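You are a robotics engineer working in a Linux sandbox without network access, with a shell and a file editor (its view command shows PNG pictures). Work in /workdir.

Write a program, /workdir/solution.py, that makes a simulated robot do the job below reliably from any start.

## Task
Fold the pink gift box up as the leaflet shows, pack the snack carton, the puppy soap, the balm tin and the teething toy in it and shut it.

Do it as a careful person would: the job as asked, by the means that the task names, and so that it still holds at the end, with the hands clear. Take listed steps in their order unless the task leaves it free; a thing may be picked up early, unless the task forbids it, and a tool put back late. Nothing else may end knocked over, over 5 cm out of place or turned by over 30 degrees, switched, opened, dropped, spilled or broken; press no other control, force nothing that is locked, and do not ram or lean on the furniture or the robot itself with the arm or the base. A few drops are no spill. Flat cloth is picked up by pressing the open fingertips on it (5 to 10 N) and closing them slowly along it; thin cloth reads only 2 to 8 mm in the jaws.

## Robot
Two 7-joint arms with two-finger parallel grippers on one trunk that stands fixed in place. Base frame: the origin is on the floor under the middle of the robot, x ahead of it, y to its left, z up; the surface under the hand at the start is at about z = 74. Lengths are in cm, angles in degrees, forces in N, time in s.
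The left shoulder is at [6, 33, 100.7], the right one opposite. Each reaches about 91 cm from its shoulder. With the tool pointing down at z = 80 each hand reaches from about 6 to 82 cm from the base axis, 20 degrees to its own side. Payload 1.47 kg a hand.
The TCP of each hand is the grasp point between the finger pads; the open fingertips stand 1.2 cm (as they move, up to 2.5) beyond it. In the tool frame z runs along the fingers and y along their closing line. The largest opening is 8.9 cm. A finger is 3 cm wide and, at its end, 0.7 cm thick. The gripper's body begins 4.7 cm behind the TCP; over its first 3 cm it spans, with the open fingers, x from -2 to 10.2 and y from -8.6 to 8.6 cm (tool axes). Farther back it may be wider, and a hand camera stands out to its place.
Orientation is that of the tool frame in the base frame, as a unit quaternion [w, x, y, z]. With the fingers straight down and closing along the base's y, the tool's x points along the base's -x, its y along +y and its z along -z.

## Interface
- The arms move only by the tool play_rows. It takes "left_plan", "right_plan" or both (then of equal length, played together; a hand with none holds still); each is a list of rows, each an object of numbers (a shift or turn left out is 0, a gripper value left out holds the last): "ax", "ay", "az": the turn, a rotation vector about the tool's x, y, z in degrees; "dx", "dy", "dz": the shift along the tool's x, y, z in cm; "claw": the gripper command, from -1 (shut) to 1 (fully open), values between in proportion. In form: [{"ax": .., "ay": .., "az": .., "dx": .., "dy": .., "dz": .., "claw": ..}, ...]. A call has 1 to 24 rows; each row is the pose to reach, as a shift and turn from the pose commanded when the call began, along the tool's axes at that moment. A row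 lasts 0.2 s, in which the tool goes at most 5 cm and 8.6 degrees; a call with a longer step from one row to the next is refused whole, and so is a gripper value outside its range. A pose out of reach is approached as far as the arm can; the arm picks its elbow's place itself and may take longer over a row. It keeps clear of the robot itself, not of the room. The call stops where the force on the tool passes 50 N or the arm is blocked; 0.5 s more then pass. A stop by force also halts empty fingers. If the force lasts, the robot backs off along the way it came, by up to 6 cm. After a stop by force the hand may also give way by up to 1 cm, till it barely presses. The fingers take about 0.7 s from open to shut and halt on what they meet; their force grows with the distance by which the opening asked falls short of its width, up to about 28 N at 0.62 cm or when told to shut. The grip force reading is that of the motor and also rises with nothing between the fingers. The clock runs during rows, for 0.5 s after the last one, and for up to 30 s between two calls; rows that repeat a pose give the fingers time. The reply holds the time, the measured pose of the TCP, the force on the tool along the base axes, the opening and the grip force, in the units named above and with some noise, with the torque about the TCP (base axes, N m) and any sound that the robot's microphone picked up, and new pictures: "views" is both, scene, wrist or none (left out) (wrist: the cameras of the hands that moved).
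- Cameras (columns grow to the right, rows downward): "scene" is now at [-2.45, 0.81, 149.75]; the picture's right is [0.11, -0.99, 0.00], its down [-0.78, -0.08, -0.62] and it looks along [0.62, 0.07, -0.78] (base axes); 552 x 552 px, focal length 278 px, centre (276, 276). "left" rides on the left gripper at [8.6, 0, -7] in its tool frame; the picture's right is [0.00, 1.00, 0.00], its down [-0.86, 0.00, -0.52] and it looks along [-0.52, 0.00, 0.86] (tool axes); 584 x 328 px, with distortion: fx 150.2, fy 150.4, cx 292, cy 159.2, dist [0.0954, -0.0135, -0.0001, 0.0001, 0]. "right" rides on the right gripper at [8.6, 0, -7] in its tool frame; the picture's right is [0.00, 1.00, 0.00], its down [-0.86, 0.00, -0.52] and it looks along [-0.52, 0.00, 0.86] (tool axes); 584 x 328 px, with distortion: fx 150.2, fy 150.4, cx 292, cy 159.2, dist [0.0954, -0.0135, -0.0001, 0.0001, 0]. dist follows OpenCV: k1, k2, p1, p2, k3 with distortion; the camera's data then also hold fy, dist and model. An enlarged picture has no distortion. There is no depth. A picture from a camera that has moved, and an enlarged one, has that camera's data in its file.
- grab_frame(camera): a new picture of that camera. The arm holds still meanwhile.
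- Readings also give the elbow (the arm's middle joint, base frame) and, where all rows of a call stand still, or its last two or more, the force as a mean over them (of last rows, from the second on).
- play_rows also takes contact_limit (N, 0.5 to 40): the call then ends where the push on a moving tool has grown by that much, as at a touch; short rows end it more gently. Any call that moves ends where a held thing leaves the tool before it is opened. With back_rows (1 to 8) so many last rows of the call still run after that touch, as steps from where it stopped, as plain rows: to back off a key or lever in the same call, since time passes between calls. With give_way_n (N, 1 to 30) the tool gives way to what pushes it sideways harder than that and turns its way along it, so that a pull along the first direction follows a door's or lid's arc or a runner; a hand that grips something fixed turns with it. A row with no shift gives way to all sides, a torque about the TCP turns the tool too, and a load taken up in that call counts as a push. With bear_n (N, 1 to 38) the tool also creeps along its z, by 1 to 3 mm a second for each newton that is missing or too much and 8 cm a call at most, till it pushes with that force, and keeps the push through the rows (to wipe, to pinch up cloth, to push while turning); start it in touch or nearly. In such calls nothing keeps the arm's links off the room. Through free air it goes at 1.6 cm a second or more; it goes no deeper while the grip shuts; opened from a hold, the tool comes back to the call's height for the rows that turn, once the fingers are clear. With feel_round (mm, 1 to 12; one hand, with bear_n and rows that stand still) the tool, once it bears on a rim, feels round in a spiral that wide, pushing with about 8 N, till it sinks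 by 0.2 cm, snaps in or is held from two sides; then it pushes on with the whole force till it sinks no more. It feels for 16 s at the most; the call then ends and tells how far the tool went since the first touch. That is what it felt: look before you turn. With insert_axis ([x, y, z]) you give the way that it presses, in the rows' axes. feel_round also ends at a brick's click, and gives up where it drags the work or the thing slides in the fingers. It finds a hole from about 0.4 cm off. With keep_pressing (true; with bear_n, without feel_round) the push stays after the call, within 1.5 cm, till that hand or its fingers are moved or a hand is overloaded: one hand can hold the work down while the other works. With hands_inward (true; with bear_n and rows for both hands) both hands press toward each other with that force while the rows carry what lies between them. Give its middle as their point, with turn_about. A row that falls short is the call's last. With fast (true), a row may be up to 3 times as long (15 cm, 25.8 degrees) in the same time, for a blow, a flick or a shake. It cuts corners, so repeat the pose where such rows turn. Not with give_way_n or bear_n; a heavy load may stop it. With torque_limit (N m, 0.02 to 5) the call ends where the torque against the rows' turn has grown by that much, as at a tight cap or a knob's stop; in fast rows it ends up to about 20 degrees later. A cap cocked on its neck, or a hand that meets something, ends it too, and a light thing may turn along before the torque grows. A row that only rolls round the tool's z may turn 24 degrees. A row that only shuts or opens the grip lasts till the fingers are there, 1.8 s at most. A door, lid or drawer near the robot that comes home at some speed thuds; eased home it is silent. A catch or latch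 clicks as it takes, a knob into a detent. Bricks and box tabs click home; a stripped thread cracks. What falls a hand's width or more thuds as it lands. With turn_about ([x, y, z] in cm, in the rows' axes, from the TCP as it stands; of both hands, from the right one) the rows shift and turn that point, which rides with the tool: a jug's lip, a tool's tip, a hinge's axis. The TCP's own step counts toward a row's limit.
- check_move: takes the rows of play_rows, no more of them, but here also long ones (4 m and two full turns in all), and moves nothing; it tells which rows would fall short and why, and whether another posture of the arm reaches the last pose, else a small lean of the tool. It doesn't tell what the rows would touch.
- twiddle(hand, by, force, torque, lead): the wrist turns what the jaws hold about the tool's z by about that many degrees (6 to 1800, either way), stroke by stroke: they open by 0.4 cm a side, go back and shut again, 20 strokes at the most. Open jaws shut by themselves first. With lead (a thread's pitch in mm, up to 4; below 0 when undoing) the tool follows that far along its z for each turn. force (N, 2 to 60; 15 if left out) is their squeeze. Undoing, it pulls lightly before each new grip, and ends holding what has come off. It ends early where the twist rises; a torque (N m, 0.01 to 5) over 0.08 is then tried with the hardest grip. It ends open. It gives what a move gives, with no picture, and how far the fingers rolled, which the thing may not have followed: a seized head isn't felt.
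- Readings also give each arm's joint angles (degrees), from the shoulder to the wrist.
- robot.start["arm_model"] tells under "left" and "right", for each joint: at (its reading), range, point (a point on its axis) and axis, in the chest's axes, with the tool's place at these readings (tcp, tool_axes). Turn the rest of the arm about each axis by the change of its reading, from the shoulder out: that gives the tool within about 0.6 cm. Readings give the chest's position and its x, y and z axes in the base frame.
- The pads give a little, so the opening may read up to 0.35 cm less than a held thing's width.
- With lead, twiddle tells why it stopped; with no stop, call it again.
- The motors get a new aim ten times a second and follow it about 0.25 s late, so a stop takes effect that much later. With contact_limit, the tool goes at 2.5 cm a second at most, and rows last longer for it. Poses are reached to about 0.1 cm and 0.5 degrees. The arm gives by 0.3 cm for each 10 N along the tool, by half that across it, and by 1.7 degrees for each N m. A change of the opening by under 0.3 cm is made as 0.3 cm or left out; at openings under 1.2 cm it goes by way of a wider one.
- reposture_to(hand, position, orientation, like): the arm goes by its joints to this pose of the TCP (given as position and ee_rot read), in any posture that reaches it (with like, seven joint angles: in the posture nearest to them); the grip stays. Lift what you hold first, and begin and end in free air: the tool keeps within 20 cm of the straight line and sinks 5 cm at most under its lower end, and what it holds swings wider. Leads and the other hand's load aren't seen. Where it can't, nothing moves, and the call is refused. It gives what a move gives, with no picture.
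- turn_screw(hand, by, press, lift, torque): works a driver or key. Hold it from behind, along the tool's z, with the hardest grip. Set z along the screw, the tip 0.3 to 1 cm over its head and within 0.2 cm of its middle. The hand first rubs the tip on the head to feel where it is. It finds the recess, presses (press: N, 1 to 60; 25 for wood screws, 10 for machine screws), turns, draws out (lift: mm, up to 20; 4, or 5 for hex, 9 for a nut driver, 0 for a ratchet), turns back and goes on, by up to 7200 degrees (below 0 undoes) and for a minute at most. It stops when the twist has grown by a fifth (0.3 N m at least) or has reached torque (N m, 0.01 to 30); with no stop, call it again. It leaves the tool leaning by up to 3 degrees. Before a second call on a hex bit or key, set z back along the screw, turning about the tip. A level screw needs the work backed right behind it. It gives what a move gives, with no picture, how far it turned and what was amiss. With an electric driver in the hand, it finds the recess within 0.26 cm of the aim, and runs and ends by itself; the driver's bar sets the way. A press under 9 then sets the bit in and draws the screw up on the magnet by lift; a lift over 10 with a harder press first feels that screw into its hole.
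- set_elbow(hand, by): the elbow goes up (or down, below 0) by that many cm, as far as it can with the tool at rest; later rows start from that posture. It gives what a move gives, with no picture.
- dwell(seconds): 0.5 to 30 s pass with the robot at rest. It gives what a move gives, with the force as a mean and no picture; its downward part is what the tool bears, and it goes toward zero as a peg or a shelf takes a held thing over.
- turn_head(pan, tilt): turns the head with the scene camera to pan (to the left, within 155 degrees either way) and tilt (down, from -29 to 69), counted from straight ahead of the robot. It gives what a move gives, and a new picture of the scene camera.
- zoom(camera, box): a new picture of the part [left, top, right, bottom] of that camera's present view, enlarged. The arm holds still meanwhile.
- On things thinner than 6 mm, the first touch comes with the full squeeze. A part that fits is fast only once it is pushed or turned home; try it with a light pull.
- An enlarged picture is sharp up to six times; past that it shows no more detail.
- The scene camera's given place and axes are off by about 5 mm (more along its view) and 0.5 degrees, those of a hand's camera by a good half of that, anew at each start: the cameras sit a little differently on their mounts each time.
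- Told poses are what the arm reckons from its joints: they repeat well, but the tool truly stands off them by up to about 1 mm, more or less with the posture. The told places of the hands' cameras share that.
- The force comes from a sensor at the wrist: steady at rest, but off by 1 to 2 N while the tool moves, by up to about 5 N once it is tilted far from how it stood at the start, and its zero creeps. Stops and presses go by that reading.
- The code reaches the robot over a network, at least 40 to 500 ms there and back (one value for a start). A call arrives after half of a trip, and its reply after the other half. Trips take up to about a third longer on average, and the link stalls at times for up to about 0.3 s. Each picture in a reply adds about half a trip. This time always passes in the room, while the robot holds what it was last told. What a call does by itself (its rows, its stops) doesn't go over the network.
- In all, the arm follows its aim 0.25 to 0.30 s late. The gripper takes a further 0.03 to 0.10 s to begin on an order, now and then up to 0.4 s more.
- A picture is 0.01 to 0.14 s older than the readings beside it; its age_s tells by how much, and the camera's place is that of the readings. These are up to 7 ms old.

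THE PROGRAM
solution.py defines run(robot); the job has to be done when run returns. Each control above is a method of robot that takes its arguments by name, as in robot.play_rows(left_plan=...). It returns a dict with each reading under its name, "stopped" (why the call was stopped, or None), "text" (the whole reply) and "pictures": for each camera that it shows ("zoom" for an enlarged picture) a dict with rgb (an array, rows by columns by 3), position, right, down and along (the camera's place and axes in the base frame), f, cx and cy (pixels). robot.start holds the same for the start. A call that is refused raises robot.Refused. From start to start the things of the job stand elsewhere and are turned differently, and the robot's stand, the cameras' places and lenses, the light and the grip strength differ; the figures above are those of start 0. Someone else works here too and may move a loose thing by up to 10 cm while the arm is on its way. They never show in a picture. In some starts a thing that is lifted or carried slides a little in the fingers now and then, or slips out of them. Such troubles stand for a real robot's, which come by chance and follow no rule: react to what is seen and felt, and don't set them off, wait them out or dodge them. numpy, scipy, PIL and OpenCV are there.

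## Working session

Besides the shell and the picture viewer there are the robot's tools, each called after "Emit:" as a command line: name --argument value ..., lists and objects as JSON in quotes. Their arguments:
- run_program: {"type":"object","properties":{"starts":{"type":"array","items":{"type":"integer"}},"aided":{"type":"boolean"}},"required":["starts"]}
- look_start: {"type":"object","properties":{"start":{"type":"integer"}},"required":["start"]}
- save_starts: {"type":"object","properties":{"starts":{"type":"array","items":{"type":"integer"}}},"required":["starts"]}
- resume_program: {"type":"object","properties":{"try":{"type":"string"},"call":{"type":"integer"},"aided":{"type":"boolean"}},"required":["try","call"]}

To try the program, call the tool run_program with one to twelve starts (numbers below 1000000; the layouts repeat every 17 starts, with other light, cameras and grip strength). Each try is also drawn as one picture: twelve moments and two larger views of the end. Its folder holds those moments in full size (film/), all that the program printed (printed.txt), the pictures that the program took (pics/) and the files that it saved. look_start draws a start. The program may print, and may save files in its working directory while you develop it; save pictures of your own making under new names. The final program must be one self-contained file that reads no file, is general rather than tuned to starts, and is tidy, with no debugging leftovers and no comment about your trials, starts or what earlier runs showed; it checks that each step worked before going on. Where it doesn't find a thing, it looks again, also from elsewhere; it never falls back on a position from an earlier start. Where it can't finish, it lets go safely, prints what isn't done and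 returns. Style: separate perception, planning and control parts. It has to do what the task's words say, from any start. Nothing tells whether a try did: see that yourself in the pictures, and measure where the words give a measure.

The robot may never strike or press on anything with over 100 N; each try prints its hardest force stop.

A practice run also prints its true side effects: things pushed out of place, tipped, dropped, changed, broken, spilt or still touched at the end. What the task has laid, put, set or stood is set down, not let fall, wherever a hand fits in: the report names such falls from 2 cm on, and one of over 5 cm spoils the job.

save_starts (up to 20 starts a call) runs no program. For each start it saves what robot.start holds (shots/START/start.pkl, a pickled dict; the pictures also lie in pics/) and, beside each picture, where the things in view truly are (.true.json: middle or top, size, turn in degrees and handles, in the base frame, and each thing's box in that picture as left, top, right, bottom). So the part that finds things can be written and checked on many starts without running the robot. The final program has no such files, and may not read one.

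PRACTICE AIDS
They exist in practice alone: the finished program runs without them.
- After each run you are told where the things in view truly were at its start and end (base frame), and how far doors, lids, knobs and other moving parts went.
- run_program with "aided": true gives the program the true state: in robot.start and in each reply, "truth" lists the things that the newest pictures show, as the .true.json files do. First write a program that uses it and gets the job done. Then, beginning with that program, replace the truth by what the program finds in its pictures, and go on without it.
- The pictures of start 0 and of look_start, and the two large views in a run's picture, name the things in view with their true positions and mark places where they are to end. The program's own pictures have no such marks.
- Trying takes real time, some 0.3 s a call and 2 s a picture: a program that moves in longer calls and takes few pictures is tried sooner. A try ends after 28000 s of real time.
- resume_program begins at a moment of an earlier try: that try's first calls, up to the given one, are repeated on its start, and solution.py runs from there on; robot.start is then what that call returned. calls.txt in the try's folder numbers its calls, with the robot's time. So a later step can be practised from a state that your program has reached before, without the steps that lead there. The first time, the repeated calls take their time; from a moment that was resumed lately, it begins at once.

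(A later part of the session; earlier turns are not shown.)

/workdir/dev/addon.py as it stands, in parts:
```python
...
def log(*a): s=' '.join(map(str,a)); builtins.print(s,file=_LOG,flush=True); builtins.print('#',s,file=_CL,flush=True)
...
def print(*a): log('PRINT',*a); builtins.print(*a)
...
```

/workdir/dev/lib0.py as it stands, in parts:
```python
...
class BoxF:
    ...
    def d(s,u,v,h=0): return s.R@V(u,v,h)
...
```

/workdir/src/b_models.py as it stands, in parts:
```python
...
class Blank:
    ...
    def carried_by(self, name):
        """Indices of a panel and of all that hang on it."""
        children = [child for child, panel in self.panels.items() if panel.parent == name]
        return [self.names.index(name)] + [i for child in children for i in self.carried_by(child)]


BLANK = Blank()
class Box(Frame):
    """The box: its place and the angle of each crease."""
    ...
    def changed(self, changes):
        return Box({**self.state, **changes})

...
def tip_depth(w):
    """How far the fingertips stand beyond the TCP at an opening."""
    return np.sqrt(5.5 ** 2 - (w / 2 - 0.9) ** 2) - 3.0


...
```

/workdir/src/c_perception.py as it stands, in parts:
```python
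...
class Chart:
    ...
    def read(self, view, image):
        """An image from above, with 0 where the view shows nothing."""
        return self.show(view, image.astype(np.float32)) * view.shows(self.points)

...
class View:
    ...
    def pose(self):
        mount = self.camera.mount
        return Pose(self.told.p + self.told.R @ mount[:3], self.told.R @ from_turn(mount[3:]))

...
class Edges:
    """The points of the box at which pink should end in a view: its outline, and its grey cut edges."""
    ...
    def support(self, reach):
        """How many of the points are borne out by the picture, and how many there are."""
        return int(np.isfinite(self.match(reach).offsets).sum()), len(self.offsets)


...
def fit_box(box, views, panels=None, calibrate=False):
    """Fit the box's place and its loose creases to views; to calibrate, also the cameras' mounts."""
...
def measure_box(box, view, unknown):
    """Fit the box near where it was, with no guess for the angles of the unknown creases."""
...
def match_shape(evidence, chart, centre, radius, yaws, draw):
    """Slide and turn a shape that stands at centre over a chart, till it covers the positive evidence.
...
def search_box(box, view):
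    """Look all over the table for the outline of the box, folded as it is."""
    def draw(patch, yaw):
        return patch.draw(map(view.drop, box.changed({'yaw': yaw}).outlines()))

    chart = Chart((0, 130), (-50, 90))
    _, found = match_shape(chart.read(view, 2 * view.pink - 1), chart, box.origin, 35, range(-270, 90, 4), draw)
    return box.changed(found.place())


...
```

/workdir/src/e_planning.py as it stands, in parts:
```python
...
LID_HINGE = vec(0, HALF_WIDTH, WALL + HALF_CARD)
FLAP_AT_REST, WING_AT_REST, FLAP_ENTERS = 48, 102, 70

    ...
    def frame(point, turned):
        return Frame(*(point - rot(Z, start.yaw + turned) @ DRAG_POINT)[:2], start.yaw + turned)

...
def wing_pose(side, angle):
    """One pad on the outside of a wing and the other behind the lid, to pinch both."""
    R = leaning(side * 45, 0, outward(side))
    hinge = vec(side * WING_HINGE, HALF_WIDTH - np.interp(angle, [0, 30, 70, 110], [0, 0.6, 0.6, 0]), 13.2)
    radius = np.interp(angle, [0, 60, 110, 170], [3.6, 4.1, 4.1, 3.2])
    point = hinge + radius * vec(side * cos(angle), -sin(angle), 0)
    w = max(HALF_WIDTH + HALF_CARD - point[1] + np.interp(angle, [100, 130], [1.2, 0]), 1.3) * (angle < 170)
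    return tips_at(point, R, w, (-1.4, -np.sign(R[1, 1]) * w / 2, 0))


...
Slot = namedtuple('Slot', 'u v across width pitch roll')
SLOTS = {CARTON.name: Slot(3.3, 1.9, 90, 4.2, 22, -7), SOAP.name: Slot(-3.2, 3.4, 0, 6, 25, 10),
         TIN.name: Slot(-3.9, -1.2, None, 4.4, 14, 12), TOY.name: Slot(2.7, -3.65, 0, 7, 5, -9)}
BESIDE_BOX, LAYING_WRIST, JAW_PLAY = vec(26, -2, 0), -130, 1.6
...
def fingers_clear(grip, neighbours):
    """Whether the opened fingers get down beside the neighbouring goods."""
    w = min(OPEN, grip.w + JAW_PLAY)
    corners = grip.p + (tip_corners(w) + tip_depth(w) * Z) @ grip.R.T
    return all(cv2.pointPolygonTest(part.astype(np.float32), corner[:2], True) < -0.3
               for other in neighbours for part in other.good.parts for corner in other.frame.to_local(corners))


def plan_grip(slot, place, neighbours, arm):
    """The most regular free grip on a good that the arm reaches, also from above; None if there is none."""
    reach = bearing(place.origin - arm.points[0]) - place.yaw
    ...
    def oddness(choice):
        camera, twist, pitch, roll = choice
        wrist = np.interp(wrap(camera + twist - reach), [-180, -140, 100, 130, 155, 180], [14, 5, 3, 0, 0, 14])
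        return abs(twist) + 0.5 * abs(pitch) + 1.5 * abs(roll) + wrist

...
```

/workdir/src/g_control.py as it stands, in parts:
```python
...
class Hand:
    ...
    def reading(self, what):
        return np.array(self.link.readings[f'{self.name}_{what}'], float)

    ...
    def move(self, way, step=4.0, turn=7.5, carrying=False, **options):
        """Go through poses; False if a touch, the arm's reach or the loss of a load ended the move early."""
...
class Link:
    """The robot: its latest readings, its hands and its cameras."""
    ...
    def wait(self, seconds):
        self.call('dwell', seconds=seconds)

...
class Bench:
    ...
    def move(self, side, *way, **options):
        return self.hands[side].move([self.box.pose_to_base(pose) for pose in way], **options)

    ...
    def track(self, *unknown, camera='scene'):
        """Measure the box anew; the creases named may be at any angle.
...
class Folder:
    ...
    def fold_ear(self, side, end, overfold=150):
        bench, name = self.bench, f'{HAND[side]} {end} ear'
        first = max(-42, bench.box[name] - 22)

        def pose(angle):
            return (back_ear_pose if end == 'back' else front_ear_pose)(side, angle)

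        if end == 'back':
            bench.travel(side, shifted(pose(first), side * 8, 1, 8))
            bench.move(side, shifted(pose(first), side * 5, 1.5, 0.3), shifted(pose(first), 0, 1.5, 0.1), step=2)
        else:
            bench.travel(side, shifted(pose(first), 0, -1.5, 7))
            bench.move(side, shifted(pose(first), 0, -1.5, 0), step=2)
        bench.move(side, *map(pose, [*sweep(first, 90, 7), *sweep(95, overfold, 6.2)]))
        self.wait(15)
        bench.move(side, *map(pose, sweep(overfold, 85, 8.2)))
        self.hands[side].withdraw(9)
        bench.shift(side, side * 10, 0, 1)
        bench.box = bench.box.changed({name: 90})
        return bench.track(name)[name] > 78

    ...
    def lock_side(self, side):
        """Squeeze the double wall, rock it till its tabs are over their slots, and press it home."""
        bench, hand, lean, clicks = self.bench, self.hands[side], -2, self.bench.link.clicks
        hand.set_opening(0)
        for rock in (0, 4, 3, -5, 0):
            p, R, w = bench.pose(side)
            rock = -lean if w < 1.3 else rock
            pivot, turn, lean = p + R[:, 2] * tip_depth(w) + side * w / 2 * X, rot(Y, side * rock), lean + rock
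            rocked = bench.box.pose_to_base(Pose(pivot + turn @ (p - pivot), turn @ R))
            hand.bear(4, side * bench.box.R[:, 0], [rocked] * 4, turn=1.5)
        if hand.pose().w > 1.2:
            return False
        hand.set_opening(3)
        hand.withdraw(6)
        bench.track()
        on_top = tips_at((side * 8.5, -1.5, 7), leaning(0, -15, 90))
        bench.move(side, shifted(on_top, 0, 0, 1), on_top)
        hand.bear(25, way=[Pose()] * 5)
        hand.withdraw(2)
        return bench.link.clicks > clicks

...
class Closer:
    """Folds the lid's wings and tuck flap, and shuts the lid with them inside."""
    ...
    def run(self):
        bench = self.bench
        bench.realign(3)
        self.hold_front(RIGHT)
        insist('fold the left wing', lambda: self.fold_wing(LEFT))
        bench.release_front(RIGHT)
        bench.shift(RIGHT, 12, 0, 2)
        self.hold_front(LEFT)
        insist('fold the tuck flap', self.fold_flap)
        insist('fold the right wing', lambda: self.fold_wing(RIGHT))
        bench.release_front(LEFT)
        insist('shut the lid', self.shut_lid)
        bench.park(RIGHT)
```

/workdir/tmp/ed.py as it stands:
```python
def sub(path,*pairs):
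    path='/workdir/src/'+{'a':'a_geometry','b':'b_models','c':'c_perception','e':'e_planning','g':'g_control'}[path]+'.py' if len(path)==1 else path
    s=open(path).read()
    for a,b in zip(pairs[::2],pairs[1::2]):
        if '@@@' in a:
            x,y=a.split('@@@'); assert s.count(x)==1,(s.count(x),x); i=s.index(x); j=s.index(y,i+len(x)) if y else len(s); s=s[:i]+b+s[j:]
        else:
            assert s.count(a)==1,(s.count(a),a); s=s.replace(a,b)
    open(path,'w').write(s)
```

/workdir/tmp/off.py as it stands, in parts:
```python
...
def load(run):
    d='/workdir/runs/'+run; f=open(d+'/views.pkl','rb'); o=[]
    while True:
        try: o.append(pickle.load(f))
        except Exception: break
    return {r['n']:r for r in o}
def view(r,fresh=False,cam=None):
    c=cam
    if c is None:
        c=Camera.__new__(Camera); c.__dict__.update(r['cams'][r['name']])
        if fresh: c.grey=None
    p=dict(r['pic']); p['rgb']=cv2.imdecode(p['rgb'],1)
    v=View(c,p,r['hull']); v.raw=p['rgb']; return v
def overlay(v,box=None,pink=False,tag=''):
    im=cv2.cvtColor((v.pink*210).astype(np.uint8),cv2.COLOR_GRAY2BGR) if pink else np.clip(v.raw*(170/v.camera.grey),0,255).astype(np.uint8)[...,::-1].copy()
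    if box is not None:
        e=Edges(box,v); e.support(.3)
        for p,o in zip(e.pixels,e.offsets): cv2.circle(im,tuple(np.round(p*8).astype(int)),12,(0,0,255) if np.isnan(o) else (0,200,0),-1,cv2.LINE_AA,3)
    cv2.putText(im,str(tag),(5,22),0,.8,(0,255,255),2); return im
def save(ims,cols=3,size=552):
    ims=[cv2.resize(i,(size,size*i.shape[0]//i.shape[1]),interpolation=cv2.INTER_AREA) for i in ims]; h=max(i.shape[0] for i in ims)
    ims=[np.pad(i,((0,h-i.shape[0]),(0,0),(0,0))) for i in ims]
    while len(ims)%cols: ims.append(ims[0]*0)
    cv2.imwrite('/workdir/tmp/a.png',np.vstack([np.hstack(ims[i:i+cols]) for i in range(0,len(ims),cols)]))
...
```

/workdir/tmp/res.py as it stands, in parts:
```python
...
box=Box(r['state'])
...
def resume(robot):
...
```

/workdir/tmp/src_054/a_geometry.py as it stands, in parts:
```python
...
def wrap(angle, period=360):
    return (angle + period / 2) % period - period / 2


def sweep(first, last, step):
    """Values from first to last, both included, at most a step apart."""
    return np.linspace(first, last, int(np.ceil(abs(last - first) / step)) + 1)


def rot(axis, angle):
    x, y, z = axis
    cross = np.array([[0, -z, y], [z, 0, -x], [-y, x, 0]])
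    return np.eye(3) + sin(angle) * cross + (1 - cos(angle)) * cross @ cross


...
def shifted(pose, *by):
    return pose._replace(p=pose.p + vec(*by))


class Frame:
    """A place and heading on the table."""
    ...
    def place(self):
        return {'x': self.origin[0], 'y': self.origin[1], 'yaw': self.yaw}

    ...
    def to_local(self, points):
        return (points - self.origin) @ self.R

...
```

```bash
cd /workdir; for r in 045_start25 048_start17 053_start19; do sed -n '/def fold_wing/,/return doubled\|return bench/p' runs/$r/solution.py | sed -n '9,16p'; done; for d in runs/04[58]_* runs/05[0-3]_* runs/056_*; do echo $d $(grep -o 'Lw=[0-9]*' <(grep -v '^#' $d/detail.txt) | tail -2) $(grep -o 'Rw=[0-9]*' <(grep -v '^#' $d/detail.txt) | tail -2) $(grep -o ' lid=[0-9]*' <(grep -v '^#' $d/detail.txt) | tail -2) $(grep -o 'flap=[0-9]*' <(grep -v '^#' $d/detail.txt) | tail -1); done | grep 'lid=[5-9][0-9]'; sed -n 110,216p src/c_perception.py
```

```text
        bench.reposture(side, shifted(astride, side * 5, 0, 7))
        bench.move(side, astride)
        bench.move(side, *map(pose, sweep(first, 154, 7)), step=0.5)
        bench.move(side, pose(178), pose(178))
        self.wait(6)
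        doubled = 0.45 < self.hands[side].pose().w < 1.0
        bench.move(side, *map(pose, (150, 130, 110, 95, 80)), shifted(pose(80), side * 10, 0, 6))
        bench.box = bench.box.changed({name: WING_AT_REST})
        bench.reposture(side, shifted(astride, side * 5, 0, 7))
        bench.move(side, astride)
        bench.move(side, *map(pose, sweep(first, 154, 7)), step=0.5)
        bench.move(side, pose(178), pose(178))
        self.wait(6)
        doubled = 0.45 < self.hands[side].pose().w < 1.0
        bench.move(side, *map(pose, (150, 130, 110, 95, 80)), shifted(pose(80), side * 10, 0, 6))
        bench.box = bench.box.changed({name: WING_AT_REST})
        bench.reposture(side, shifted(astride, side * 5, 0, 7))
        bench.move(side, astride)
        bench.move(side, *map(pose, sweep(first, 154, 7)), step=0.5)
        bench.move(side, pose(178), pose(178))
        self.wait(6)
        doubled = 0.45 < self.hands[side].pose().w < 1.0
        bench.move(side, *map(pose, (150, 130, 110, 95, 80)), shifted(pose(80), side * 10, 0, 6))
        bench.box = bench.box.changed({name: WING_AT_REST})
runs/045_start25 Lw=172 Lw=102 Rw=172 Rw=102 lid=82 lid=91 flap=88
runs/045_start27 Lw=172 Lw=102 Rw=172 Rw=102 lid=73 lid=90 flap=89
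runs/048_start17 Lw=172 Lw=102 Rw=172 Rw=102 lid=81 lid=91 flap=89
runs/048_start18 Lw=102 Lw=100 Rw=172 Rw=102 lid=84 lid=90 flap=89
runs/048_start21 Lw=172 Lw=102 Rw=172 Rw=102 lid=80 lid=89 flap=91
runs/048_start24 Lw=172 Lw=102 Rw=172 Rw=102 lid=83 lid=50 flap=57
runs/051_start24 lid=82 lid=90 flap=90
runs/052_start26 Lw=172 Lw=102 Rw=172 Rw=102 lid=83 lid=90 flap=90
runs/053_start19 Lw=172 Lw=102 Rw=172 Rw=102 lid=84 lid=91 flap=89
runs/053_start20 Lw=172 Lw=102 Rw=172 Rw=102 lid=83 lid=89 flap=90
runs/053_start28 Lw=172 Lw=102 Rw=172 Rw=102 lid=84 lid=90 flap=89
runs/053_start30 Lw=172 Lw=102 Rw=172 Rw=102 lid=82 lid=87 flap=92
runs/053_start33 Lw=172 Lw=102 Rw=172 Rw=102 lid=82 lid=89 flap=91
runs/053_start41 Lw=172 Lw=102 Rw=172 Rw=102 lid=83 lid=89 flap=90
runs/053_start46 Lw=102 Lw=101 Rw=172 Rw=102 lid=82 lid=89 flap=91
runs/056_start34 Lw=172 Lw=102 Rw=172 Rw=102 lid=82 lid=88 flap=92
runs/056_start35 Lw=172 Lw=102 Rw=172 Rw=102 lid=84 lid=90 flap=89
runs/056_start36 Lw=172 Lw=102 Rw=172 Rw=102 lid=84 lid=89 flap=91
runs/056_start40 Lw=172 Lw=102 Rw=172 Rw=102 lid=84 lid=91 flap=89
runs/056_start42 Lw=172 Lw=102 Rw=172 Rw=102 lid=82 lid=89 flap=91
runs/056_start43 Lw=172 Lw=102 Rw=172 Rw=102 lid=84 lid=91 flap=88
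runs/056_start44 Lw=172 Lw=102 Rw=172 Rw=102 lid=83 lid=89 flap=91
runs/056_start49 Lw=172 Lw=102 Rw=172 Rw=102 lid=83 lid=91 flap=89
runs/056_start56 Lw=172 Lw=102 Rw=172 Rw=102 lid=84 lid=90 flap=89
runs/056_start63 Lw=172 Lw=102 Rw=172 Rw=102 lid=84 lid=91 flap=88
        r, g, b = np.moveaxis(self.rgb, -1, 0)
        self.pink = np.clip((r - g + np.minimum(0, b - g + 3)) / 36, 0, 1.2)

    def pose(self):
        mount = self.camera.mount
        return Pose(self.told.p + self.told.R @ mount[:3], self.told.R @ from_turn(mount[3:]))

    def project(self, points):
        eye, R, _ = self.pose()
        local = (points - eye) @ R
        return self.centre + self.f * local[..., :2] / np.maximum(local[..., 2:], 0.1)

    def drop(self, points, z=TABLE):
        """Where the lines of sight through points meet a level plane."""
        eye = self.pose().p
        return eye + (points - eye) * ((z - eye[2]) / (points[..., 2:] - eye[2]))

    def scale(self, points):
        """Pixels per cm."""
        eye, R, _ = self.pose()
        return self.f / np.maximum((points - eye) @ R[:, 2], 0.1)

    def shows(self, points):
        """Which points are in the picture and not in line with an arm."""
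        eye, R, _ = self.pose()
        pixels, rays = self.project(points), unit(points - eye)
        shown = ((pixels > 2) & (pixels < vec(*self.pink.shape[::-1]) - 3)).all(axis=-1)
        offsets, radii = self.hull[:, :3] - eye, self.hull[:, 3]
        cones = np.sqrt(np.maximum(0, 1 - (radii / norm(offsets)) ** 2))
        shown &= (rays @ unit(offsets).T < cones).all(axis=-1)
        if self.camera.name != 'scene':
            across, down, along = np.moveaxis(rays @ R, -1, 0)
            between_fingers = (np.abs(across) < 0.3 * along) & (down < 0.7 * along)
            shown &= (down < 0.14 * along) | between_fingers
        return shown


class Edges:
    """The points of the box at which pink should end in a view: its outline, and its grey cut edges."""

    def __init__(self, box, view, panels=None):
        chosen = np.isin(BLANK.owners, panels) if panels else slice(None)
        flat, owners, eye = BLANK.points[chosen], BLANK.owners[chosen], view.pose().p
        face, outward = box.panel_R[owners, :, 2], box.turn(BLANK.normals[chosen], owners)
        facing = (unit(eye - box.carry(flat, owners)) * face).sum(axis=1)
        flat = flat + np.outer(np.sign(facing), HALF_CARD * Z)
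        points = box.carry(flat, owners)
        rays, distance, along = unit(points - eye), norm(points - eye), np.cross(face, outward)
        aside = unit(np.cross(rays, along)) * np.sign(facing)[:, None]
        behind = box.depth(eye, unit(points + 0.3 * aside - eye)) - distance
        cut_shows = BLANK.is_cut[chosen] & ((rays * outward).sum(axis=1) < -0.55) & (behind > 1)
        keep = (view.shows(points) & (np.abs(facing) > 0.08) & (np.isinf(behind) | cut_shows)
                & (box.depth(eye, rays) > distance - 0.5))
        self.view, self.flat, self.owners, points = view, flat[keep], owners[keep], points[keep]
        self.pixels, self.scale = view.project(points), view.scale(points)
        normals = unit(view.project(points + 0.1 * along[keep]) - self.pixels)[:, ::-1] * (1, -1)
        out = view.project(points + 0.1 * aside[keep]) - self.pixels
        self.normals = normals * np.sign((normals * out).sum(axis=1))[:, None]
        self.offsets = np.zeros(len(points))

    def match(self, reach):
        """Note for each point how far outward the nearest end of pink lies (nan: none within reach)."""
        self.offsets = find_falls(self.view.pink, self.pixels, self.normals, reach * self.scale) / self.scale
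        return self

    def misfit(self, box):
        moved = self.view.project(box.carry(self.flat, self.owners)) - self.pixels
        return ((moved * self.normals).sum(axis=1) / self.scale - self.offsets)[~np.isnan(self.offsets)]

    def support(self, reach):
        """How many of the points are borne out by the picture, and how many there are."""
        return int(np.isfinite(self.match(reach).offsets).sum()), len(self.offsets)


def robust_step(misfit, values, spread):
    """Improve values, each counted in its own uncertainty from 0, so that most misfits vanish."""
    errors = misfit(values)
    J = np.column_stack([(misfit(values + 1e-3 * e) - errors) / 1e-3 for e in np.eye(len(values))])
    step = np.zeros(len(values))
    for _ in range(6):
        weighted = J.T / (spread ** 2 * (1 + ((errors + J @ step) / spread) ** 2) ** 2)
        step = -np.linalg.solve(weighted @ J + np.eye(len(values)), weighted @ errors + values)
    return values + step


def fit_box(box, views, panels=None, calibrate=False):
    """Fit the box's place and its loose creases to views; to calibrate, also the cameras' mounts."""
    creases = box.loose_creases()
    names = ['x', 'y', 'yaw', *creases]
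    play = vec(2, 2, 4, *[6] * len(creases))
    cameras = list({view.camera: None for view in views}) if calibrate else []

    def build(values):
        for camera, mount in zip(cameras, values[len(names):].reshape(-1, 6)):
            camera.mount = mount * camera.play
        return box.changed({name: box[name] + value * p for name, value, p in zip(names, values, play)})

    def misfit(values):
        guess = build(values)
        return np.concatenate([edges.misfit(guess) for edges in matches])

    best = np.concatenate([np.zeros(len(names))] + [camera.mount / camera.play for camera in cameras])
    for reach in (2.0, 1.4, 0.9, 0.5, 0.3, 0.3):
        matches = [Edges(build(best), view, panels).match(reach) for view in views]
        best = robust_step(misfit, best, 0.5 * reach)
    return build(best)
```

```bash
cd /workdir; cp -r src tmp/src_056b; python3 - <<'E'
exec(open('/workdir/tmp/ed.py').read())
sub('e',"[1.2, 0]), 1.3) * (angle < 170)","[1.2, 0]), 1.35)","48, 102, 70","48, 95, 70")
sub('g','''        bench.move(side, pose(178), pose(178))
        self.wait(6)
        doubled = 0.45 < self.hands[side].pose().w < 1.0
''','''        bench.move(side, pose(165), pose(165))
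        self.wait(8)
        doubled = self.hands[side].reading('gripper_force') > 1
''','sweep(first, 154, 7)','sweep(first, 148, 7)')
E
cat > dev/x4.py <<'E'
_w0=Link.wait
def _w(s,t):
    _w0(s,t); log('wait',[(h.pose().w,float(h.reading('gripper_force'))) for h in s.hands.values()])
Link.wait=_w
@guarded
def run(robot):
    b=resume(robot); b.work=Frame(**b.box.place()); Closer(b).run()
E
python3 - <<'E'
exec(open('/workdir/tmp/off.py').read())
for a in (130,140,148,154,160,165,178): p=wing_pose(1,a); print(a,p.p,round(p.w,2),'rear pad',p.p[1]+p.w/2)
E
grep -n 'hold_front' runs/056_start56/detail.txt | head -2; python3 tmp/res.py 056_start56 $(( $(grep -m1 '^[0-9]* hold_front' runs/056_start56/detail.txt | cut -d' ' -f1) - 1 )); ./mk state x4
```

```text
130 [ 8.04  4.51 13.95] 3.04 rear pad 6.03
140 [ 7.7   4.79 13.97] 2.48 rear pad 6.03
148 [ 7.51  5.03 13.98] 2.0 rear pad 6.03
154 [ 7.42  5.21 13.98] 1.64 rear pad 6.029999999999999
160 [ 7.36  5.43 13.97] 1.35 rear pad 6.104232519859009
165 [ 7.34  5.73 13.97] 1.35 rear pad 6.402367627289244
178 [ 7.31  6.46 13.97] 1.35 rear pad 7.138321610551996
333:308 hold_front.pinch_front.reposture R F-0,-0,-0 w0.00 |55,5,-14,126,10,43,124
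334:309 hold_front.pinch_front.reposture R F-0,0,0 w2.39 |55,5,-14,126,10,43,124
304 pack.is_packed.sight {'front': 90.2, 'back': 87.2, 'lid': 2.2, 'flap': 3.1, 'left front ear': 93.3, 'left back ear': 90.2, 'left outer': 90.0, 'left top': 90.0, 'left inner': 90.0, 'left wing': 2.7, 'right front ear': 90.7, 'right back ear': 87.7, 'right outer': 90.0, 'right top': 90.0, 'right inner': 90.0, 'x': 48.0, 'y': 14.1, 'yaw': -90.4}
1974 solution.py
```

```bash
cd /workdir; python3 - <<'E'
exec(open('/workdir/tmp/ed.py').read())
sub('e',"[1.2, 0]), 1.35)","[1.2, 0]), 1.3)")
sub('g','''        bench.move(side, pose(165), pose(165))
''','','sweep(first, 148, 7)','sweep(first, 159, 7)')
E
./mk state x4
```

```text
1973 solution.py
```

Emit:
resume_program --try "056_start56" --call 307 --aided true

```text
start 56: the program ran to its end; ended at 741 s after 32 calls; force stops 0; side effects: gift box front is still touched; picture: runs/057_start56/film.png
truly, at the start (base frame, cm): pink gift box middle [55.5, 22.3, 74.1], turned -88.0 degrees; snack carton middle [59.9, -24.0, 75.8], turned -159.0 degrees; pink gift box inside top [55.9, 22.3, 74.3], turned -88.0 degrees; puppy soap middle [65.9, -29.1, 75.7], turned -152.0 degrees; balm tin middle [60.9, -16.2, 75.7], turned -156.0 degrees; teething toy middle [54.9, -11.8, 75.7], turned -151.0 degrees; gift goods board middle [60.1, -20.7, 74.6], turned -156.0 degrees; pink gift box front wall middle [46.7, 21.9, 74.1], turned to 0.0 degrees (shut 90.0, open 0.0); pink gift box right front ear middle [47.3, 10.8, 74.1], turned to -0.0 degrees (shut 90.0, open 0.0); pink gift box right outer wall middle [56.0, 10.6, 74.1], turned to -0.0 degrees (shut 90.0, open 0.0); pink gift box right wall top middle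 [56.1, 7.3, 74.1], turned to 0.0 degrees (shut 90.0, open 0.0); pink gift box left front ear middle [46.4, 33.0, 74.1], turned to -0.0 degrees (shut 90.0, open 0.0); pink gift box right inner wall middle [56.3, 4.2, 74.1], turned to 0.0 degrees (shut 90.0, open 0.0); pink gift box left outer wall middle [55.0, 34.0, 74.1], turned to -0.0 degrees (shut 90.0, open 0.0); pink gift box back wall middle [64.3, 22.7, 74.1], turned to -0.0 degrees (shut 90.0, open 0.0); pink gift box right back ear middle [64.6, 11.6, 74.1], turned to 0.0 degrees (shut 90.0, open 0.0)
truly, at the end (base frame, cm): pink gift box middle [48.1, 14.1, 74.1], turned -91.0 degrees; snack carton middle [50.0, 10.6, 75.3], turned -1.0 degrees; pink gift box inside top [48.5, 14.1, 74.3], turned -91.0 degrees; puppy soap middle [51.4, 17.4, 75.2], turned -91.0 degrees; balm tin middle [47.1, 18.2, 75.2], turned -134.0 degrees; teething toy middle [44.4, 11.5, 75.2], turned -90.0 degrees; pink gift box front wall middle [42.2, 14.2, 77.0], turned to 90.0 degrees (shut 90.0, open 0.0); pink gift box right front ear middle [44.7, 5.7, 76.9], turned to 89.5 degrees (shut 90.0, open 0.0); pink gift box right wall top middle [48.0, 5.6, 79.9], turned to 93.8 degrees (shut 90.0, open 0.0); pink gift box right inner wall middle [48.0, 6.0, 77.1], turned to 86.3 degrees (shut 90.0, open 0.0); pink gift box right outer wall middle [48.0, 5.3, 77.1], turned to 89.6 degrees (shut 90.0, open 0.0); pink gift box right back ear middle [51.3, 5.6, 76.9], turned to 89.5 degrees (shut 90.0, open 0.0); pink gift box left front ear middle [45.0, 22.7, 76.9], turned to 89.5 degrees (shut 90.0, open 0.0); pink gift box back wall middle [54.1, 14.1, 77.1], turned to 89.4 degrees (shut 90.0, open 0.0); pink gift box left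 inner wall middle [48.2, 22.3, 77.0], turned to 86.0 degrees (shut 90.0, open 0.0); pink gift box left wall top middle [48.2, 22.6, 79.9], turned to 94.3 degrees (shut 90.0, open 0.0)
truly, parts that move: pink gift box front wall turns from 90 (shut) to 0 (open) degrees: 0 at the start, -0.1 to 152.4 on the way, 90 at the end; pink gift box right front ear turns from 90 (shut) to 0 (open) degrees: -0 at the start, -50.6 to 153.7 on the way, 89.5 at the end; pink gift box right outer wall turns from 90 (shut) to 0 (open) degrees: -0 at the start, -0 to 90.5 on the way, 89.6 at the end; pink gift box right wall top turns from 90 (shut) to 0 (open) degrees: 0 at the start, -0.4 to 127.7 on the way, 93.8 at the end; pink gift box left front ear turns from 90 (shut) to 0 (open) degrees: -0 at the start, -50.6 to 154.1 on the way, 89.5 at the end; pink gift box right inner wall turns from 90 (shut) to 0 (open) degrees: 0 at the start, 0 to 109.3 on the way, 86.3 at the end; pink gift box left outer wall turns from 90 (shut) to 0 (open) degrees: -0 at the start, -0 to 90.5 on the way, 89.6 at the end; pink gift box back wall turns from 90 (shut) to 0 (open) degrees: -0 at the start, -0.8 to 149.6 on the way, 89.4 at the end
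```

```bash
cd /workdir; tmp/lg 057_start56 | cut -c1-140; tmp/dt 057_start56 'w='
```

```text
309  -0.1 0.0 -0.4 e(0.01 0.02 -0.4) 0.99
313 hold_front.pinch_front.hover -0.0 -0.0 -0.1 e(0.00 0.02 -0.5) 0.97
317 hold_front -0.1 0.1 -0.6 e(-0.04 -0.01 0.0) 0.94
wait [(1.29, 1.0), (0.32, 17.3)]
325 fold_wing -0.1 0.1 -0.7 e(0.03 0.07 -0.0) 0.94 Lw=97/162
wait [(1.29, 0.9), (0.32, 17.5)]
332 fold_wing -0.1 0.1 -0.7 e(0.04 0.07 -0.0) 0.94 Lw=98/162
wait [(1.36, 0.4), (0.32, 16.9)]
339 fold_wing -0.1 0.1 -0.6 e(0.06 0.08 0.0) 0.94 lid=3/-3 Lw=98/161
Traceback (most recent call last):
<run_path>.Unfinished: could not fold the left wing
END calls 339 t 740.7
321 fold_wing L F0,3,-0 w4.12 Lw=123 lid=2 
322 fold_wing L F-0,2,-0 w1.29 Lw=162 lid=-2 
# 325 fold_wing -0.1 0.1 -0.7 e(0.03 0.07 -0.0) 0.94 Lw=97/162
326 fold_wing.reposture L F0,0,-1 w5.75 Lw=96 
329 fold_wing L F-1,2,-0 w1.24 Lw=162 
# 332 fold_wing -0.1 0.1 -0.7 e(0.04 0.07 -0.0) 0.94 Lw=98/162
333 fold_wing.reposture L F0,1,-0 w5.75 Lw=97 
336 fold_wing L F-1,1,0 w1.31 Lw=162 lid=-3 
# 339 fold_wing -0.1 0.1 -0.6 e(0.06 0.08 0.0) 0.94 lid=3/-3 Lw=98/161
```

```bash
cd /workdir; cat > tmp/t13.py <<'E'
exec(open('/workdir/tmp/off.py').read())
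from multiprocessing import Pool
def do(d):
    R=load(d.split('/')[-1]); o=[]
    W=[r for r in R.values() if r['who'].startswith('fold_wing')]; H=[r for r in R.values() if r['who'] in('hold_front.track.measure','fold_flap.track.measure')]
    for r,name in [*zip(W,('left wing','right wing') if '057' not in d else ['left wing']*3),*zip(H[::2],('left wing','right wing'))]:
        b=Box(r['state']).changed({name:96}); v=view(r); m=measure_box(b,v,[name]); o.append('%.0f(%d/%d)'%(m[name],*Edges(m,v,BLANK.carried_by(name)).support(.25)))
    return d[-11:],*o
with Pool(2) as p:
    for x in p.map(do,sorted(glob.glob('/workdir/runs/05[367]_*'))): print(*x)
E
python3 tmp/t13.py
```

```text
053_start19 103(21/21) 103(44/44) 2(34/34) 2(35/35)
053_start20 103(22/22) 103(44/44) 3(34/34) -8(24/35)
053_start28 103(21/21) 103(44/44) 3(34/34) 2(35/35)
053_start29
053_start30 103(22/22) 104(44/44) 3(34/34) 4(35/35)
053_start31
053_start32
053_start33 103(22/22) 102(44/44) 2(34/34) 2(35/35)
053_start41 103(22/22) 103(44/44) 3(34/34) -4(34/35)
053_start46 103(21/21) 103(44/44) 3(34/34) -2(35/35)
056_start34 102(23/23) 103(44/44) 4(35/35) 1(35/35)
056_start35 103(22/22) 103(44/44) 4(34/34) 1(35/35)
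056_start36 103(21/21) 103(44/44) 2(34/34) 2(35/35)
056_start40 102(21/21) 103(44/44) 3(34/34) 2(35/35)
056_start42 103(22/22) 103(44/44) 3(34/34) 2(35/35)
056_start43 102(22/22) 89(0/0) 3(34/34) 5(35/35)
056_start44 102(21/21) 103(44/44) 3(34/34) 3(35/35)
056_start49 102(21/21) 103(44/44) 4(34/34) 1(35/35)
056_start56 103(21/22) 103(44/44) 3(34/34) -2(35/35)
056_start63 103(21/21) 102(44/44) 3(34/34) 2(35/35)
057_start56 97(21/21) 98(21/21) 98(21/21) 3(34/34)
```

```bash
cd /workdir; grep -h 'fold_wing R' runs/056_start43/detail.txt | tail -1;  grep -h 'fold_wing R' runs/056_start44/detail.txt | tail -1; python3 - <<'E'
exec(open('/workdir/tmp/off.py').read())
ims=[]
for d in ('056_start43','056_start44'):
    R=load(d); r=[r for r in R.values() if r['who'].startswith('fold_wing')][1]; v=view(r); b=fit_box(Box(r['state']),[v]); ims.append(overlay(v,b))
    print([(a,*Edges(b.changed({'right wing':a}),v).support(.25)) for a in range(83,111,3)], b['lid'],b['back'])
    b=Box(r['state']).changed({'right wing':96}); b=fit_box(b,[v],[i for i in range(len(BLANK.names)) if BLANK.names[i]!='right wing']);  print([(a,*Edges(b.changed({'right wing':a}),v).support(.25)) for a in range(83,111,3)], b['lid'],b['back'])
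save(ims,2,500)
E
```

```text
399 fold_wing R F0,1,-0 w5.85 |35,10,-21,118,61,58,67
354 fold_wing R F1,0,0 w5.83 box(48.0,14.1,74.2 y-91 t0) carton(49.3,10.3,75.3 y179 t0) |35,8,-21,121,61,55,68
[(83, 117, 135), (86, 127, 145), (89, 108, 126), (92, 131, 168), (95, 131, 166), (98, 134, 166), (101, 147, 165), (104, 172, 190), (107, 161, 190), (110, 157, 190)] 3.7578830475503757 86.61232408962576
[(83, 95, 166), (86, 95, 184), (89, 95, 164), (92, 95, 206), (95, 95, 205), (98, 103, 204), (101, 105, 220), (104, 106, 229), (107, 103, 229), (110, 99, 228)] -1.3152548836675986 81.1900264625691
[(83, 199, 207), (86, 191, 199), (89, 215, 242), (92, 215, 241), (95, 215, 240), (98, 218, 239), (101, 256, 264), (104, 256, 264), (107, 243, 264), (110, 240, 264)] 2.434398819593665 86.76493245361554
[(83, 167, 175), (86, 161, 169), (89, 185, 212), (92, 184, 211), (95, 185, 210), (98, 187, 209), (101, 226, 234), (104, 226, 234), (107, 214, 234), (110, 211, 234)] 3.3559622315789217 86.27221354991244
```

View /workdir/tmp/a.png

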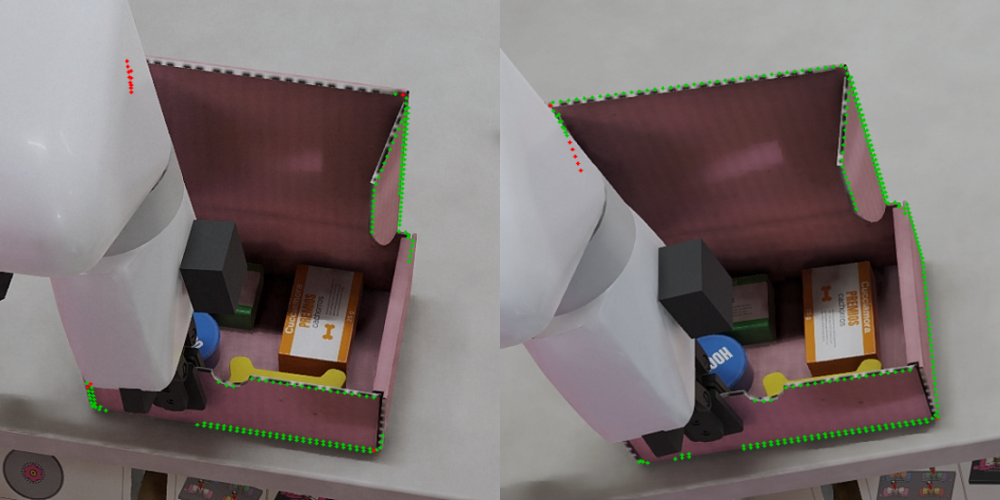

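```bash
cd /workdir; cp tmp/src_056b/{e_planning,g_control}.py src/; python3 - <<'E'
exec(open('/workdir/tmp/ed.py').read())
sub('e',"48, 102, 70","48, 96, 70")
sub('g','''        self.wait(6)
        doubled = 0.45 < self.hands[side].pose().w < 1.0
''','''        doubled = 0.45 < self.hands[side].pose().w < 1.0
        bench.move(side, pose(157))
        self.wait(8)
''')
E
./mk state x4
```

```text
1975 solution.py
```

Emit:
resume_program --try "056_start56" --call 307 --aided true

```text
start 56: the program ran to its end; ended at 818 s after 76 calls; force stops 0; side effects: none; picture: runs/058_start56/film.png
truly, at the start (base frame, cm): pink gift box middle [55.5, 22.3, 74.1], turned -88.0 degrees; snack carton middle [59.9, -24.0, 75.8], turned -159.0 degrees; pink gift box inside top [55.9, 22.3, 74.3], turned -88.0 degrees; puppy soap middle [65.9, -29.1, 75.7], turned -152.0 degrees; balm tin middle [60.9, -16.2, 75.7], turned -156.0 degrees; teething toy middle [54.9, -11.8, 75.7], turned -151.0 degrees; gift goods board middle [60.1, -20.7, 74.6], turned -156.0 degrees; pink gift box front wall middle [46.7, 21.9, 74.1], turned to 0.0 degrees (shut 90.0, open 0.0); pink gift box right front ear middle [47.3, 10.8, 74.1], turned to -0.0 degrees (shut 90.0, open 0.0); pink gift box right outer wall middle [56.0, 10.6, 74.1], turned to -0.0 degrees (shut 90.0, open 0.0); pink gift box right wall top middle [56.1, 7.3, 74.1], turned to 0.0 degrees (shut 90.0, open 0.0); pink gift box left front ear middle [46.4, 33.0, 74.1], turned to -0.0 degrees (shut 90.0, open 0.0); pink gift box right inner wall middle [56.3, 4.2, 74.1], turned to 0.0 degrees (shut 90.0, open 0.0); pink gift box left outer wall middle [55.0, 34.0, 74.1], turned to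 -0.0 degrees (shut 90.0, open 0.0); pink gift box back wall middle [64.3, 22.7, 74.1], turned to -0.0 degrees (shut 90.0, open 0.0); pink gift box right back ear middle [64.6, 11.6, 74.1], turned to 0.0 degrees (shut 90.0, open 0.0)
truly, at the end (base frame, cm): pink gift box middle [48.1, 14.3, 74.1], turned -92.0 degrees; snack carton middle [50.0, 10.8, 75.3], turned -2.0 degrees; teething toy middle [44.4, 11.8, 75.2], turned -91.0 degrees; pink gift box left wall top middle [48.3, 22.8, 79.9], turned to 94.2 degrees (shut 90.0, open 0.0); pink gift box left outer wall middle [48.3, 23.1, 77.1], turned to 89.6 degrees (shut 90.0, open 0.0); pink gift box left lid wing middle [48.4, 22.0, 77.6], turned to 90.0 degrees (shut 90.0, open 0.0); pink gift box left inner wall middle [48.3, 22.5, 77.0], turned to 85.9 degrees (shut 90.0, open 0.0); pink gift box right wall top middle [47.8, 5.8, 79.9], turned to 93.8 degrees (shut 90.0, open 0.0); pink gift box right outer wall middle [47.8, 5.4, 77.1], turned to 89.6 degrees (shut 90.0, open 0.0); pink gift box right front ear middle [44.5, 5.9, 76.9], turned to 89.5 degrees (shut 90.0, open 0.0); pink gift box right inner wall middle [47.8, 6.1, 77.1], turned to 86.3 degrees (shut 90.0, open 0.0); pink gift box right lid wing middle [47.9, 6.6, 77.6], turned to 91.5 degrees (shut 90.0, open 0.0); gift goods board middle [60.1, -20.7, 74.6], turned -157.0 degrees; pink gift box right back ear middle [51.1, 5.7, 76.9], turned to 89.5 degrees (shut 90.0, open 0.0); pink gift box lid middle [48.2, 14.3, 79.8], turned to 91.5 degrees (shut 90.0, open 0.0); pink gift box tuck flap middle [42.5, 14.5, 77.0], turned to 88.0 degrees (shut 90.0, open 0.0)
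truly, parts that move: pink gift box front wall turns from 90 (shut) to 0 (open) degrees: 0 at the start, 0 to 90.2 on the way, 89.9 at the end; pink gift box right front ear turns from 90 (shut) to 0 (open) degrees: -0 at the start, -0 to 89.5 on the way, 89.5 at the end; pink gift box right outer wall turns from 90 (shut) to 0 (open) degrees: -0 at the start, -0 to 89.6 on the way, 89.6 at the end; pink gift box right wall top turns from 90 (shut) to 0 (open) degrees: 0 at the start, 0 to 93.9 on the way, 93.8 at the end; pink gift box left front ear turns from 90 (shut) to 0 (open) degrees: -0 at the start, -0 to 89.5 on the way, 89.5 at the end; pink gift box right inner wall turns from 90 (shut) to 0 (open) degrees: 0 at the start, 0 to 86.4 on the way, 86.3 at the end; pink gift box left outer wall turns from 90 (shut) to 0 (open) degrees: -0 at the start, -0 to 89.6 on the way, 89.6 at the end; pink gift box back wall turns from 90 (shut) to 0 (open) degrees: -0 at the start, -0 to 91.1 on the way, 90.3 at the end
```

```bash
cd /workdir; tmp/lg 058_start56 | cut -c1-140; tmp/dt 058_start56 'w=|shut_lid'; sed -n '322,326p' runs/058_start56/calls.txt
```

```text
309  -0.1 0.0 -0.4 e(0.01 0.02 -0.4) 0.99
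313 hold_front.pinch_front.hover -0.0 -0.0 -0.1 e(0.00 0.02 -0.5) 0.97
317 hold_front -0.1 0.0 -0.4 e(0.05 0.03 -0.8) 0.95
wait [(1.52, 1.1), (0.32, 17.3)]
327 fold_wing -0.1 0.1 -0.6 e(-0.00 0.03 -1.0) 0.94 Lw=92/159
330 release_front right SHORT 1.2 cm 1 deg [ 63.  21. -16. 112.  16.  43. 128.]
335 hold_front.pinch_front.hover -0.0 0.0 0.0 e(-0.05 -0.04 -0.3) 0.94
339 hold_front -0.0 0.2 0.0 e(-0.02 -0.04 -0.3) 0.94
348 fold_flap -0.1 0.2 -0.2 e(-0.02 0.04 -0.6) 0.96
wait [(0.32, 16.7), (1.52, 1.3)]
358 fold_wing -0.3 0.2 0.1 e(0.02 0.09 -0.2) 0.91 Rw=91/158
361 release_front left SHORT 1.2 cm 1 deg [ 29.  -6. -11. 146.  12.  38.  99.]
364 shut_lid.back_up -0.2 0.2 0.4 e(-0.00 0.03 0.1) 0.96
wait [(8.65, 0.6), (0.0, 16.3)]
END calls 383 t 817.8
321 fold_wing L F0,3,-0 w4.00 box(48.1,14.2,74.1 y-90 t0) Lw=125 
322 fold_wing L F-0,2,0 w1.63 Lw=156 lid=-2 
323 fold_wing L F-1,3,1 w0.71 Lw=172 
324 fold_wing L F-0,-0,-1 w1.52 Lw=159 
# 327 fold_wing -0.1 0.1 -0.6 e(-0.00 0.03 -1.0) 0.94 Lw=92/159
330 release_front R F-0,0,-0 w2.39 Lw=90 
352 fold_wing R F0,-2,-0 w4.00 Rw=125 lid=1 
353 fold_wing R F-1,-1,-0 w1.61 Rw=157 lid=-2 
354 fold_wing R F-2,-2,1 w0.71 Rw=172 
355 fold_wing R F1,-0,-1 w1.52 Rw=158 
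# 358 fold_wing -0.3 0.2 0.1 e(0.02 0.09 -0.2) 0.91 Rw=91/158
367 tuck_flap L F-0,0,0 w2.39 
368 tuck_flap L F-0,0,0 w0.00 
369 tuck_flap L F-2,1,7 w5.13 flap=98 back=91 lid=6 
370 tuck_flap L F-4,0,3 w4.16 box(48.3,14.3,74.1 y-91 t0) flap=94 lid=55 
371 tuck_flap L F-7,0,4 w3.96 box(48.4,14.2,74.4 y-91 t3) flap=111 lid=62 
372 tuck_flap L F-5,1,2 w4.92 box(48.4,14.2,74.1 y-91 t0) flap=100 lid=79 
373 press_lid L F0,-0,1 w8.65 box(48.1,14.3,74.1 y-92 t0) flap=98 
374 press_lid L F-1,0,2 w8.67 flap=94 lid=86 
375 press_lid L F-1,0,2 w8.65 flap=88 lid=92 
376 press_lid dwell
377  L F-1,0,2 w8.65 
378  L F-0,0,-0 w8.88 
379  L F-0,0,-0 w8.88 
380  R F-0,1,0 w0.00 
381 is_shut R F0,-0,-0 w8.88 
322 692.0 s play_rows
323 693.0 s play_rows
324 694.3 s play_rows
325 702.9 s dwell
326 705.9 s play_rows
```

```bash
cd /workdir; sed -i 's/bench.move(side, pose(157))/bench.move(side, pose(160))/' src/g_control.py; sed -i 's/48, 96, 70/48, 95, 70/' src/e_planning.py; grep -h -E '^edge|other arm' runs/053_start33/log.txt | cut -c1-220; grep -E '^(7[0-9]|8[0-9]|9[0-2]) ' runs/053_start33/detail.txt | cut -c1-150; grep -l 'other arm' runs/0[45]*/log.txt
```

```text
edge 40.2 -90.0 work [42.2 25.5] e(0.04 0.39 0.3)
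75 set_front_wall.travel right hand out of reach, approached as far as the arm can: row 12 (row 12: the arm would meet the other arm; short by 2.3 cm and 7.0 degrees)
76 set_front_wall right hand out of reach, approached as far as the arm can: row 1 (row 1: the arm would meet the other arm; short by 2.0 cm and 2.0 degrees)
82 set_front_wall right hand out of reach, approached as far as the arm can: row 2 (row 2: the arm would meet the other arm; short by 1.3 cm and 0.0 degrees)
83 set_front_wall.park right hand out of reach, approached as far as the arm can: row 1 (row 1: the arm would meet the other arm; short by 1.5 cm and 0.0 degrees)
70 hold L F-4,-2,27 w0.00 |7,10,-10,143,46,38,45
72 park R F-1,-0,-0 w4.96 |56,16,-12,125,46,28,96
73 park R F0,0,-0 w4.96 |57,9,-14,123,37,35,106
74 park.travel R F-0,0,0 w0.00 |56,-6,-15,139,15,37,90
75 set_front_wall.travel R F-0,-0,-0 w0.00 |83,25,-7,111,-43,46,116
76 set_front_wall R F-0,0,0 w0.00 |107,32,-33,112,-28,37,107
77 set_front_wall R F-0,0,-0 w0.00 |104,47,-32,107,-30,29,111
78 set_front_wall R F-3,-1,-1 w0.00 front=95 |94,35,-27,106,-24,34,93
79 set_front_wall R F-8,-7,15 w0.00 front=148 Rfe=-31 Lfe=-31 |87,40,-25,102,-21,31,87
80 set_front_wall dwell Rfe=-50 front=152 Lfe=-50
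81 set_front_wall R F0,0,0 w0.00 Rfe=-27 front=91 Lfe=-27 |101,37,-31,108,-29,34,102
82 set_front_wall R F-0,-0,-0 w0.00 |104,30,-31,109,-30,40,101
83 set_front_wall.park R F-0,-0,0 w0.00 |104,30,-31,109,-30,41,100
84 set_front_wall.park.travel R F0,-0,0 w0.00 |75,-2,-33,141,20,30,86
86 fold_ear.travel R F0,-0,-0 w0.00 |51,37,-30,92,57,67,87
87 fold_ear R F0,-0,-0 w0.00 |51,53,-25,78,63,63,90
88 fold_ear R F-0,-1,0 w0.00 Rbe=112 |78,36,-21,112,84,9,74
89 fold_ear R F-0,-1,0 w0.00 Rbe=146 |100,53,-48,102,47,24,121
90 fold_ear dwell
91 fold_ear R F0,-0,0 w0.00 Rbe=87 |64,32,-13,114,90,19,61
92 fold_ear R F0,-0,-0 w0.00 |65,15,-17,127,76,19,71
runs/053_start33/log.txt
```

```bash
cd /workdir; for r in 053_start30 056_start34 056_start36; do grep -v '^#' runs/$r/detail.txt | grep -A6 -m1 press_lid | cut -d'|' -f1 | cut -c1-100; grep -v '^#' runs/$r/detail.txt | grep -o 'toy([^)]*)' | tail -1;  grep -v '^#' runs/$r/detail.txt | grep -o 'box([^)]*)' | tail -1; done; awk 'length>110{print FILENAME":"FNR": "length}' src/*.py
```

```text
359 shut_lid.press_lid L F2,-0,2 w8.60 box(52.5,13.9,74.1 y-92 t0) carton(54.6,10.1,75.3 y-3 t0) soa
360 shut_lid.press_lid L F-1,0,3 w8.60 flap=96 lid=82 
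361 shut_lid.press_lid L F-1,-0,3 w8.60 flap=92 lid=87 
362 shut_lid.press_lid dwell
363 shut_lid L F-0,-0,0 w8.87 
364 shut_lid L F-0,-0,-0 w8.87 
365 shut_lid L F-0,-0,-0 w8.87 
toy(48.9,11.3,75.2 y-92 t0)
box(52.5,13.9,74.1 y-92 t0)
390 shut_lid.press_lid L F2,0,2 w8.64 box(52.3,14.0,74.1 y-93 t0) carton(54.1,10.2,75.3 y176 t0) soa
391 shut_lid.press_lid L F0,0,2 w8.64 flap=97 lid=82 
392 shut_lid.press_lid L F0,-1,3 w8.64 flap=92 lid=88 
393 shut_lid.press_lid dwell
394 shut_lid L F1,-1,3 w8.64 
395 shut_lid L F0,-0,-0 w8.87 
396 shut_lid L F1,-0,-0 w8.87 
toy(48.2,11.7,75.7 y87 t90)
box(52.3,14.0,74.1 y-93 t0)
352 shut_lid.press_lid L F2,-0,2 w8.64 box(47.7,17.2,74.1 y-93 t0) carton(49.3,13.4,75.3 y-4 t0) soa
353 shut_lid.press_lid L F1,-1,2 w8.64 flap=95 lid=84 
354 shut_lid.press_lid L F0,-0,3 w8.64 flap=91 lid=89 
355 shut_lid.press_lid dwell
356 shut_lid L F-0,-0,2 w8.64 
357 shut_lid L F1,-1,-0 w8.88 
358 shut_lid L F1,-1,-0 w8.88 
toy(44.2,14.8,75.2 y-94 t0)
box(47.7,17.2,74.1 y-93 t0)
src/c_perception.py:273: 112
src/e_planning.py:250: 112
src/e_planning.py:260: 111
src/g_control.py:415: 113
src/g_control.py:482: 111
```

```bash
cd /workdir; python3 - <<'E'
exec(open('/workdir/tmp/ed.py').read())
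sub('c','''    _, found = match_shape(chart.read(view, 2 * view.pink - 1), chart, box.origin, 35, range(-270, 90, 4), draw)
''','''    evidence = chart.read(view, 2 * view.pink - 1)
    _, found = match_shape(evidence, chart, box.origin, 35, range(-270, 90, 4), draw)
''')
sub('e','''    return all(cv2.pointPolygonTest(part@@@def plan_grip''','''    return all(cv2.pointPolygonTest(part.astype(np.float32), corner[:2], True) < -0.3
               for other in neighbours for corner in other.frame.to_local(corners)
               for part in other.good.parts)


''','''        wrist = np.interp(wrap(camera + twist - reach), [-180, -140, 100, 130, 155, 180], [14, 5, 3, 0, 0, 14])
''','''        wrist = np.interp((camera + twist - reach) % 360, [0, 100, 130, 155, 180, 220], [4, 3, 0, 0, 14, 5])
''','Slot(2.7, -3.65,','Slot(2.7, -3.5,')
sub('g','''            bench.move(side, shifted(pose(first), side * 5, 1.5, 0.3), shifted(pose(first), 0, 1.5, 0.1), step=2)
''','''            way = shifted(pose(first), side * 5, 1.5, 0.3), shifted(pose(first), 0, 1.5, 0.1)
            bench.move(side, *way, step=2)
''','''            pivot, turn, lean = p + R[:, 2] * tip_depth(w) + side * w / 2 * X, rot(Y, side * rock), lean + rock
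''','''            lean += rock
            pivot, turn = p + R[:, 2] * tip_depth(w) + side * w / 2 * X, rot(Y, side * rock)
''')
E
awk 'length>110{print FILENAME":"FNR": "length}' src/*.py; python3 tmp/dry.py 3 4 7 11 13 15 16 && ./mk x1
```

```text
start 3
The gift box is folded, packed and shut.
  calls 373 t 825
start 4
The gift box is folded, packed and shut.
  calls 373 t 836
start 7
The gift box is folded, packed and shut.
  calls 371 t 819
start 11
The gift box is folded, packed and shut.
  calls 369 t 822
start 13
The gift box is folded, packed and shut.
  calls 370 t 823
start 15
   245 pack.approach right near limit [ 32.  62. -30.  56.  32.  43. 172.]
   247 pack.pick right near limit [ 31.  65. -29.  56.  33.  41. 171.]
   251 pack.lay right near limit [ 31.  68. -28.  55.  34.  38. 171.]
The gift box is folded, packed and shut.
  calls 385 t 876
start 16
The gift box is folded, packed and shut.
  calls 378 t 821
1959 solution.py
```

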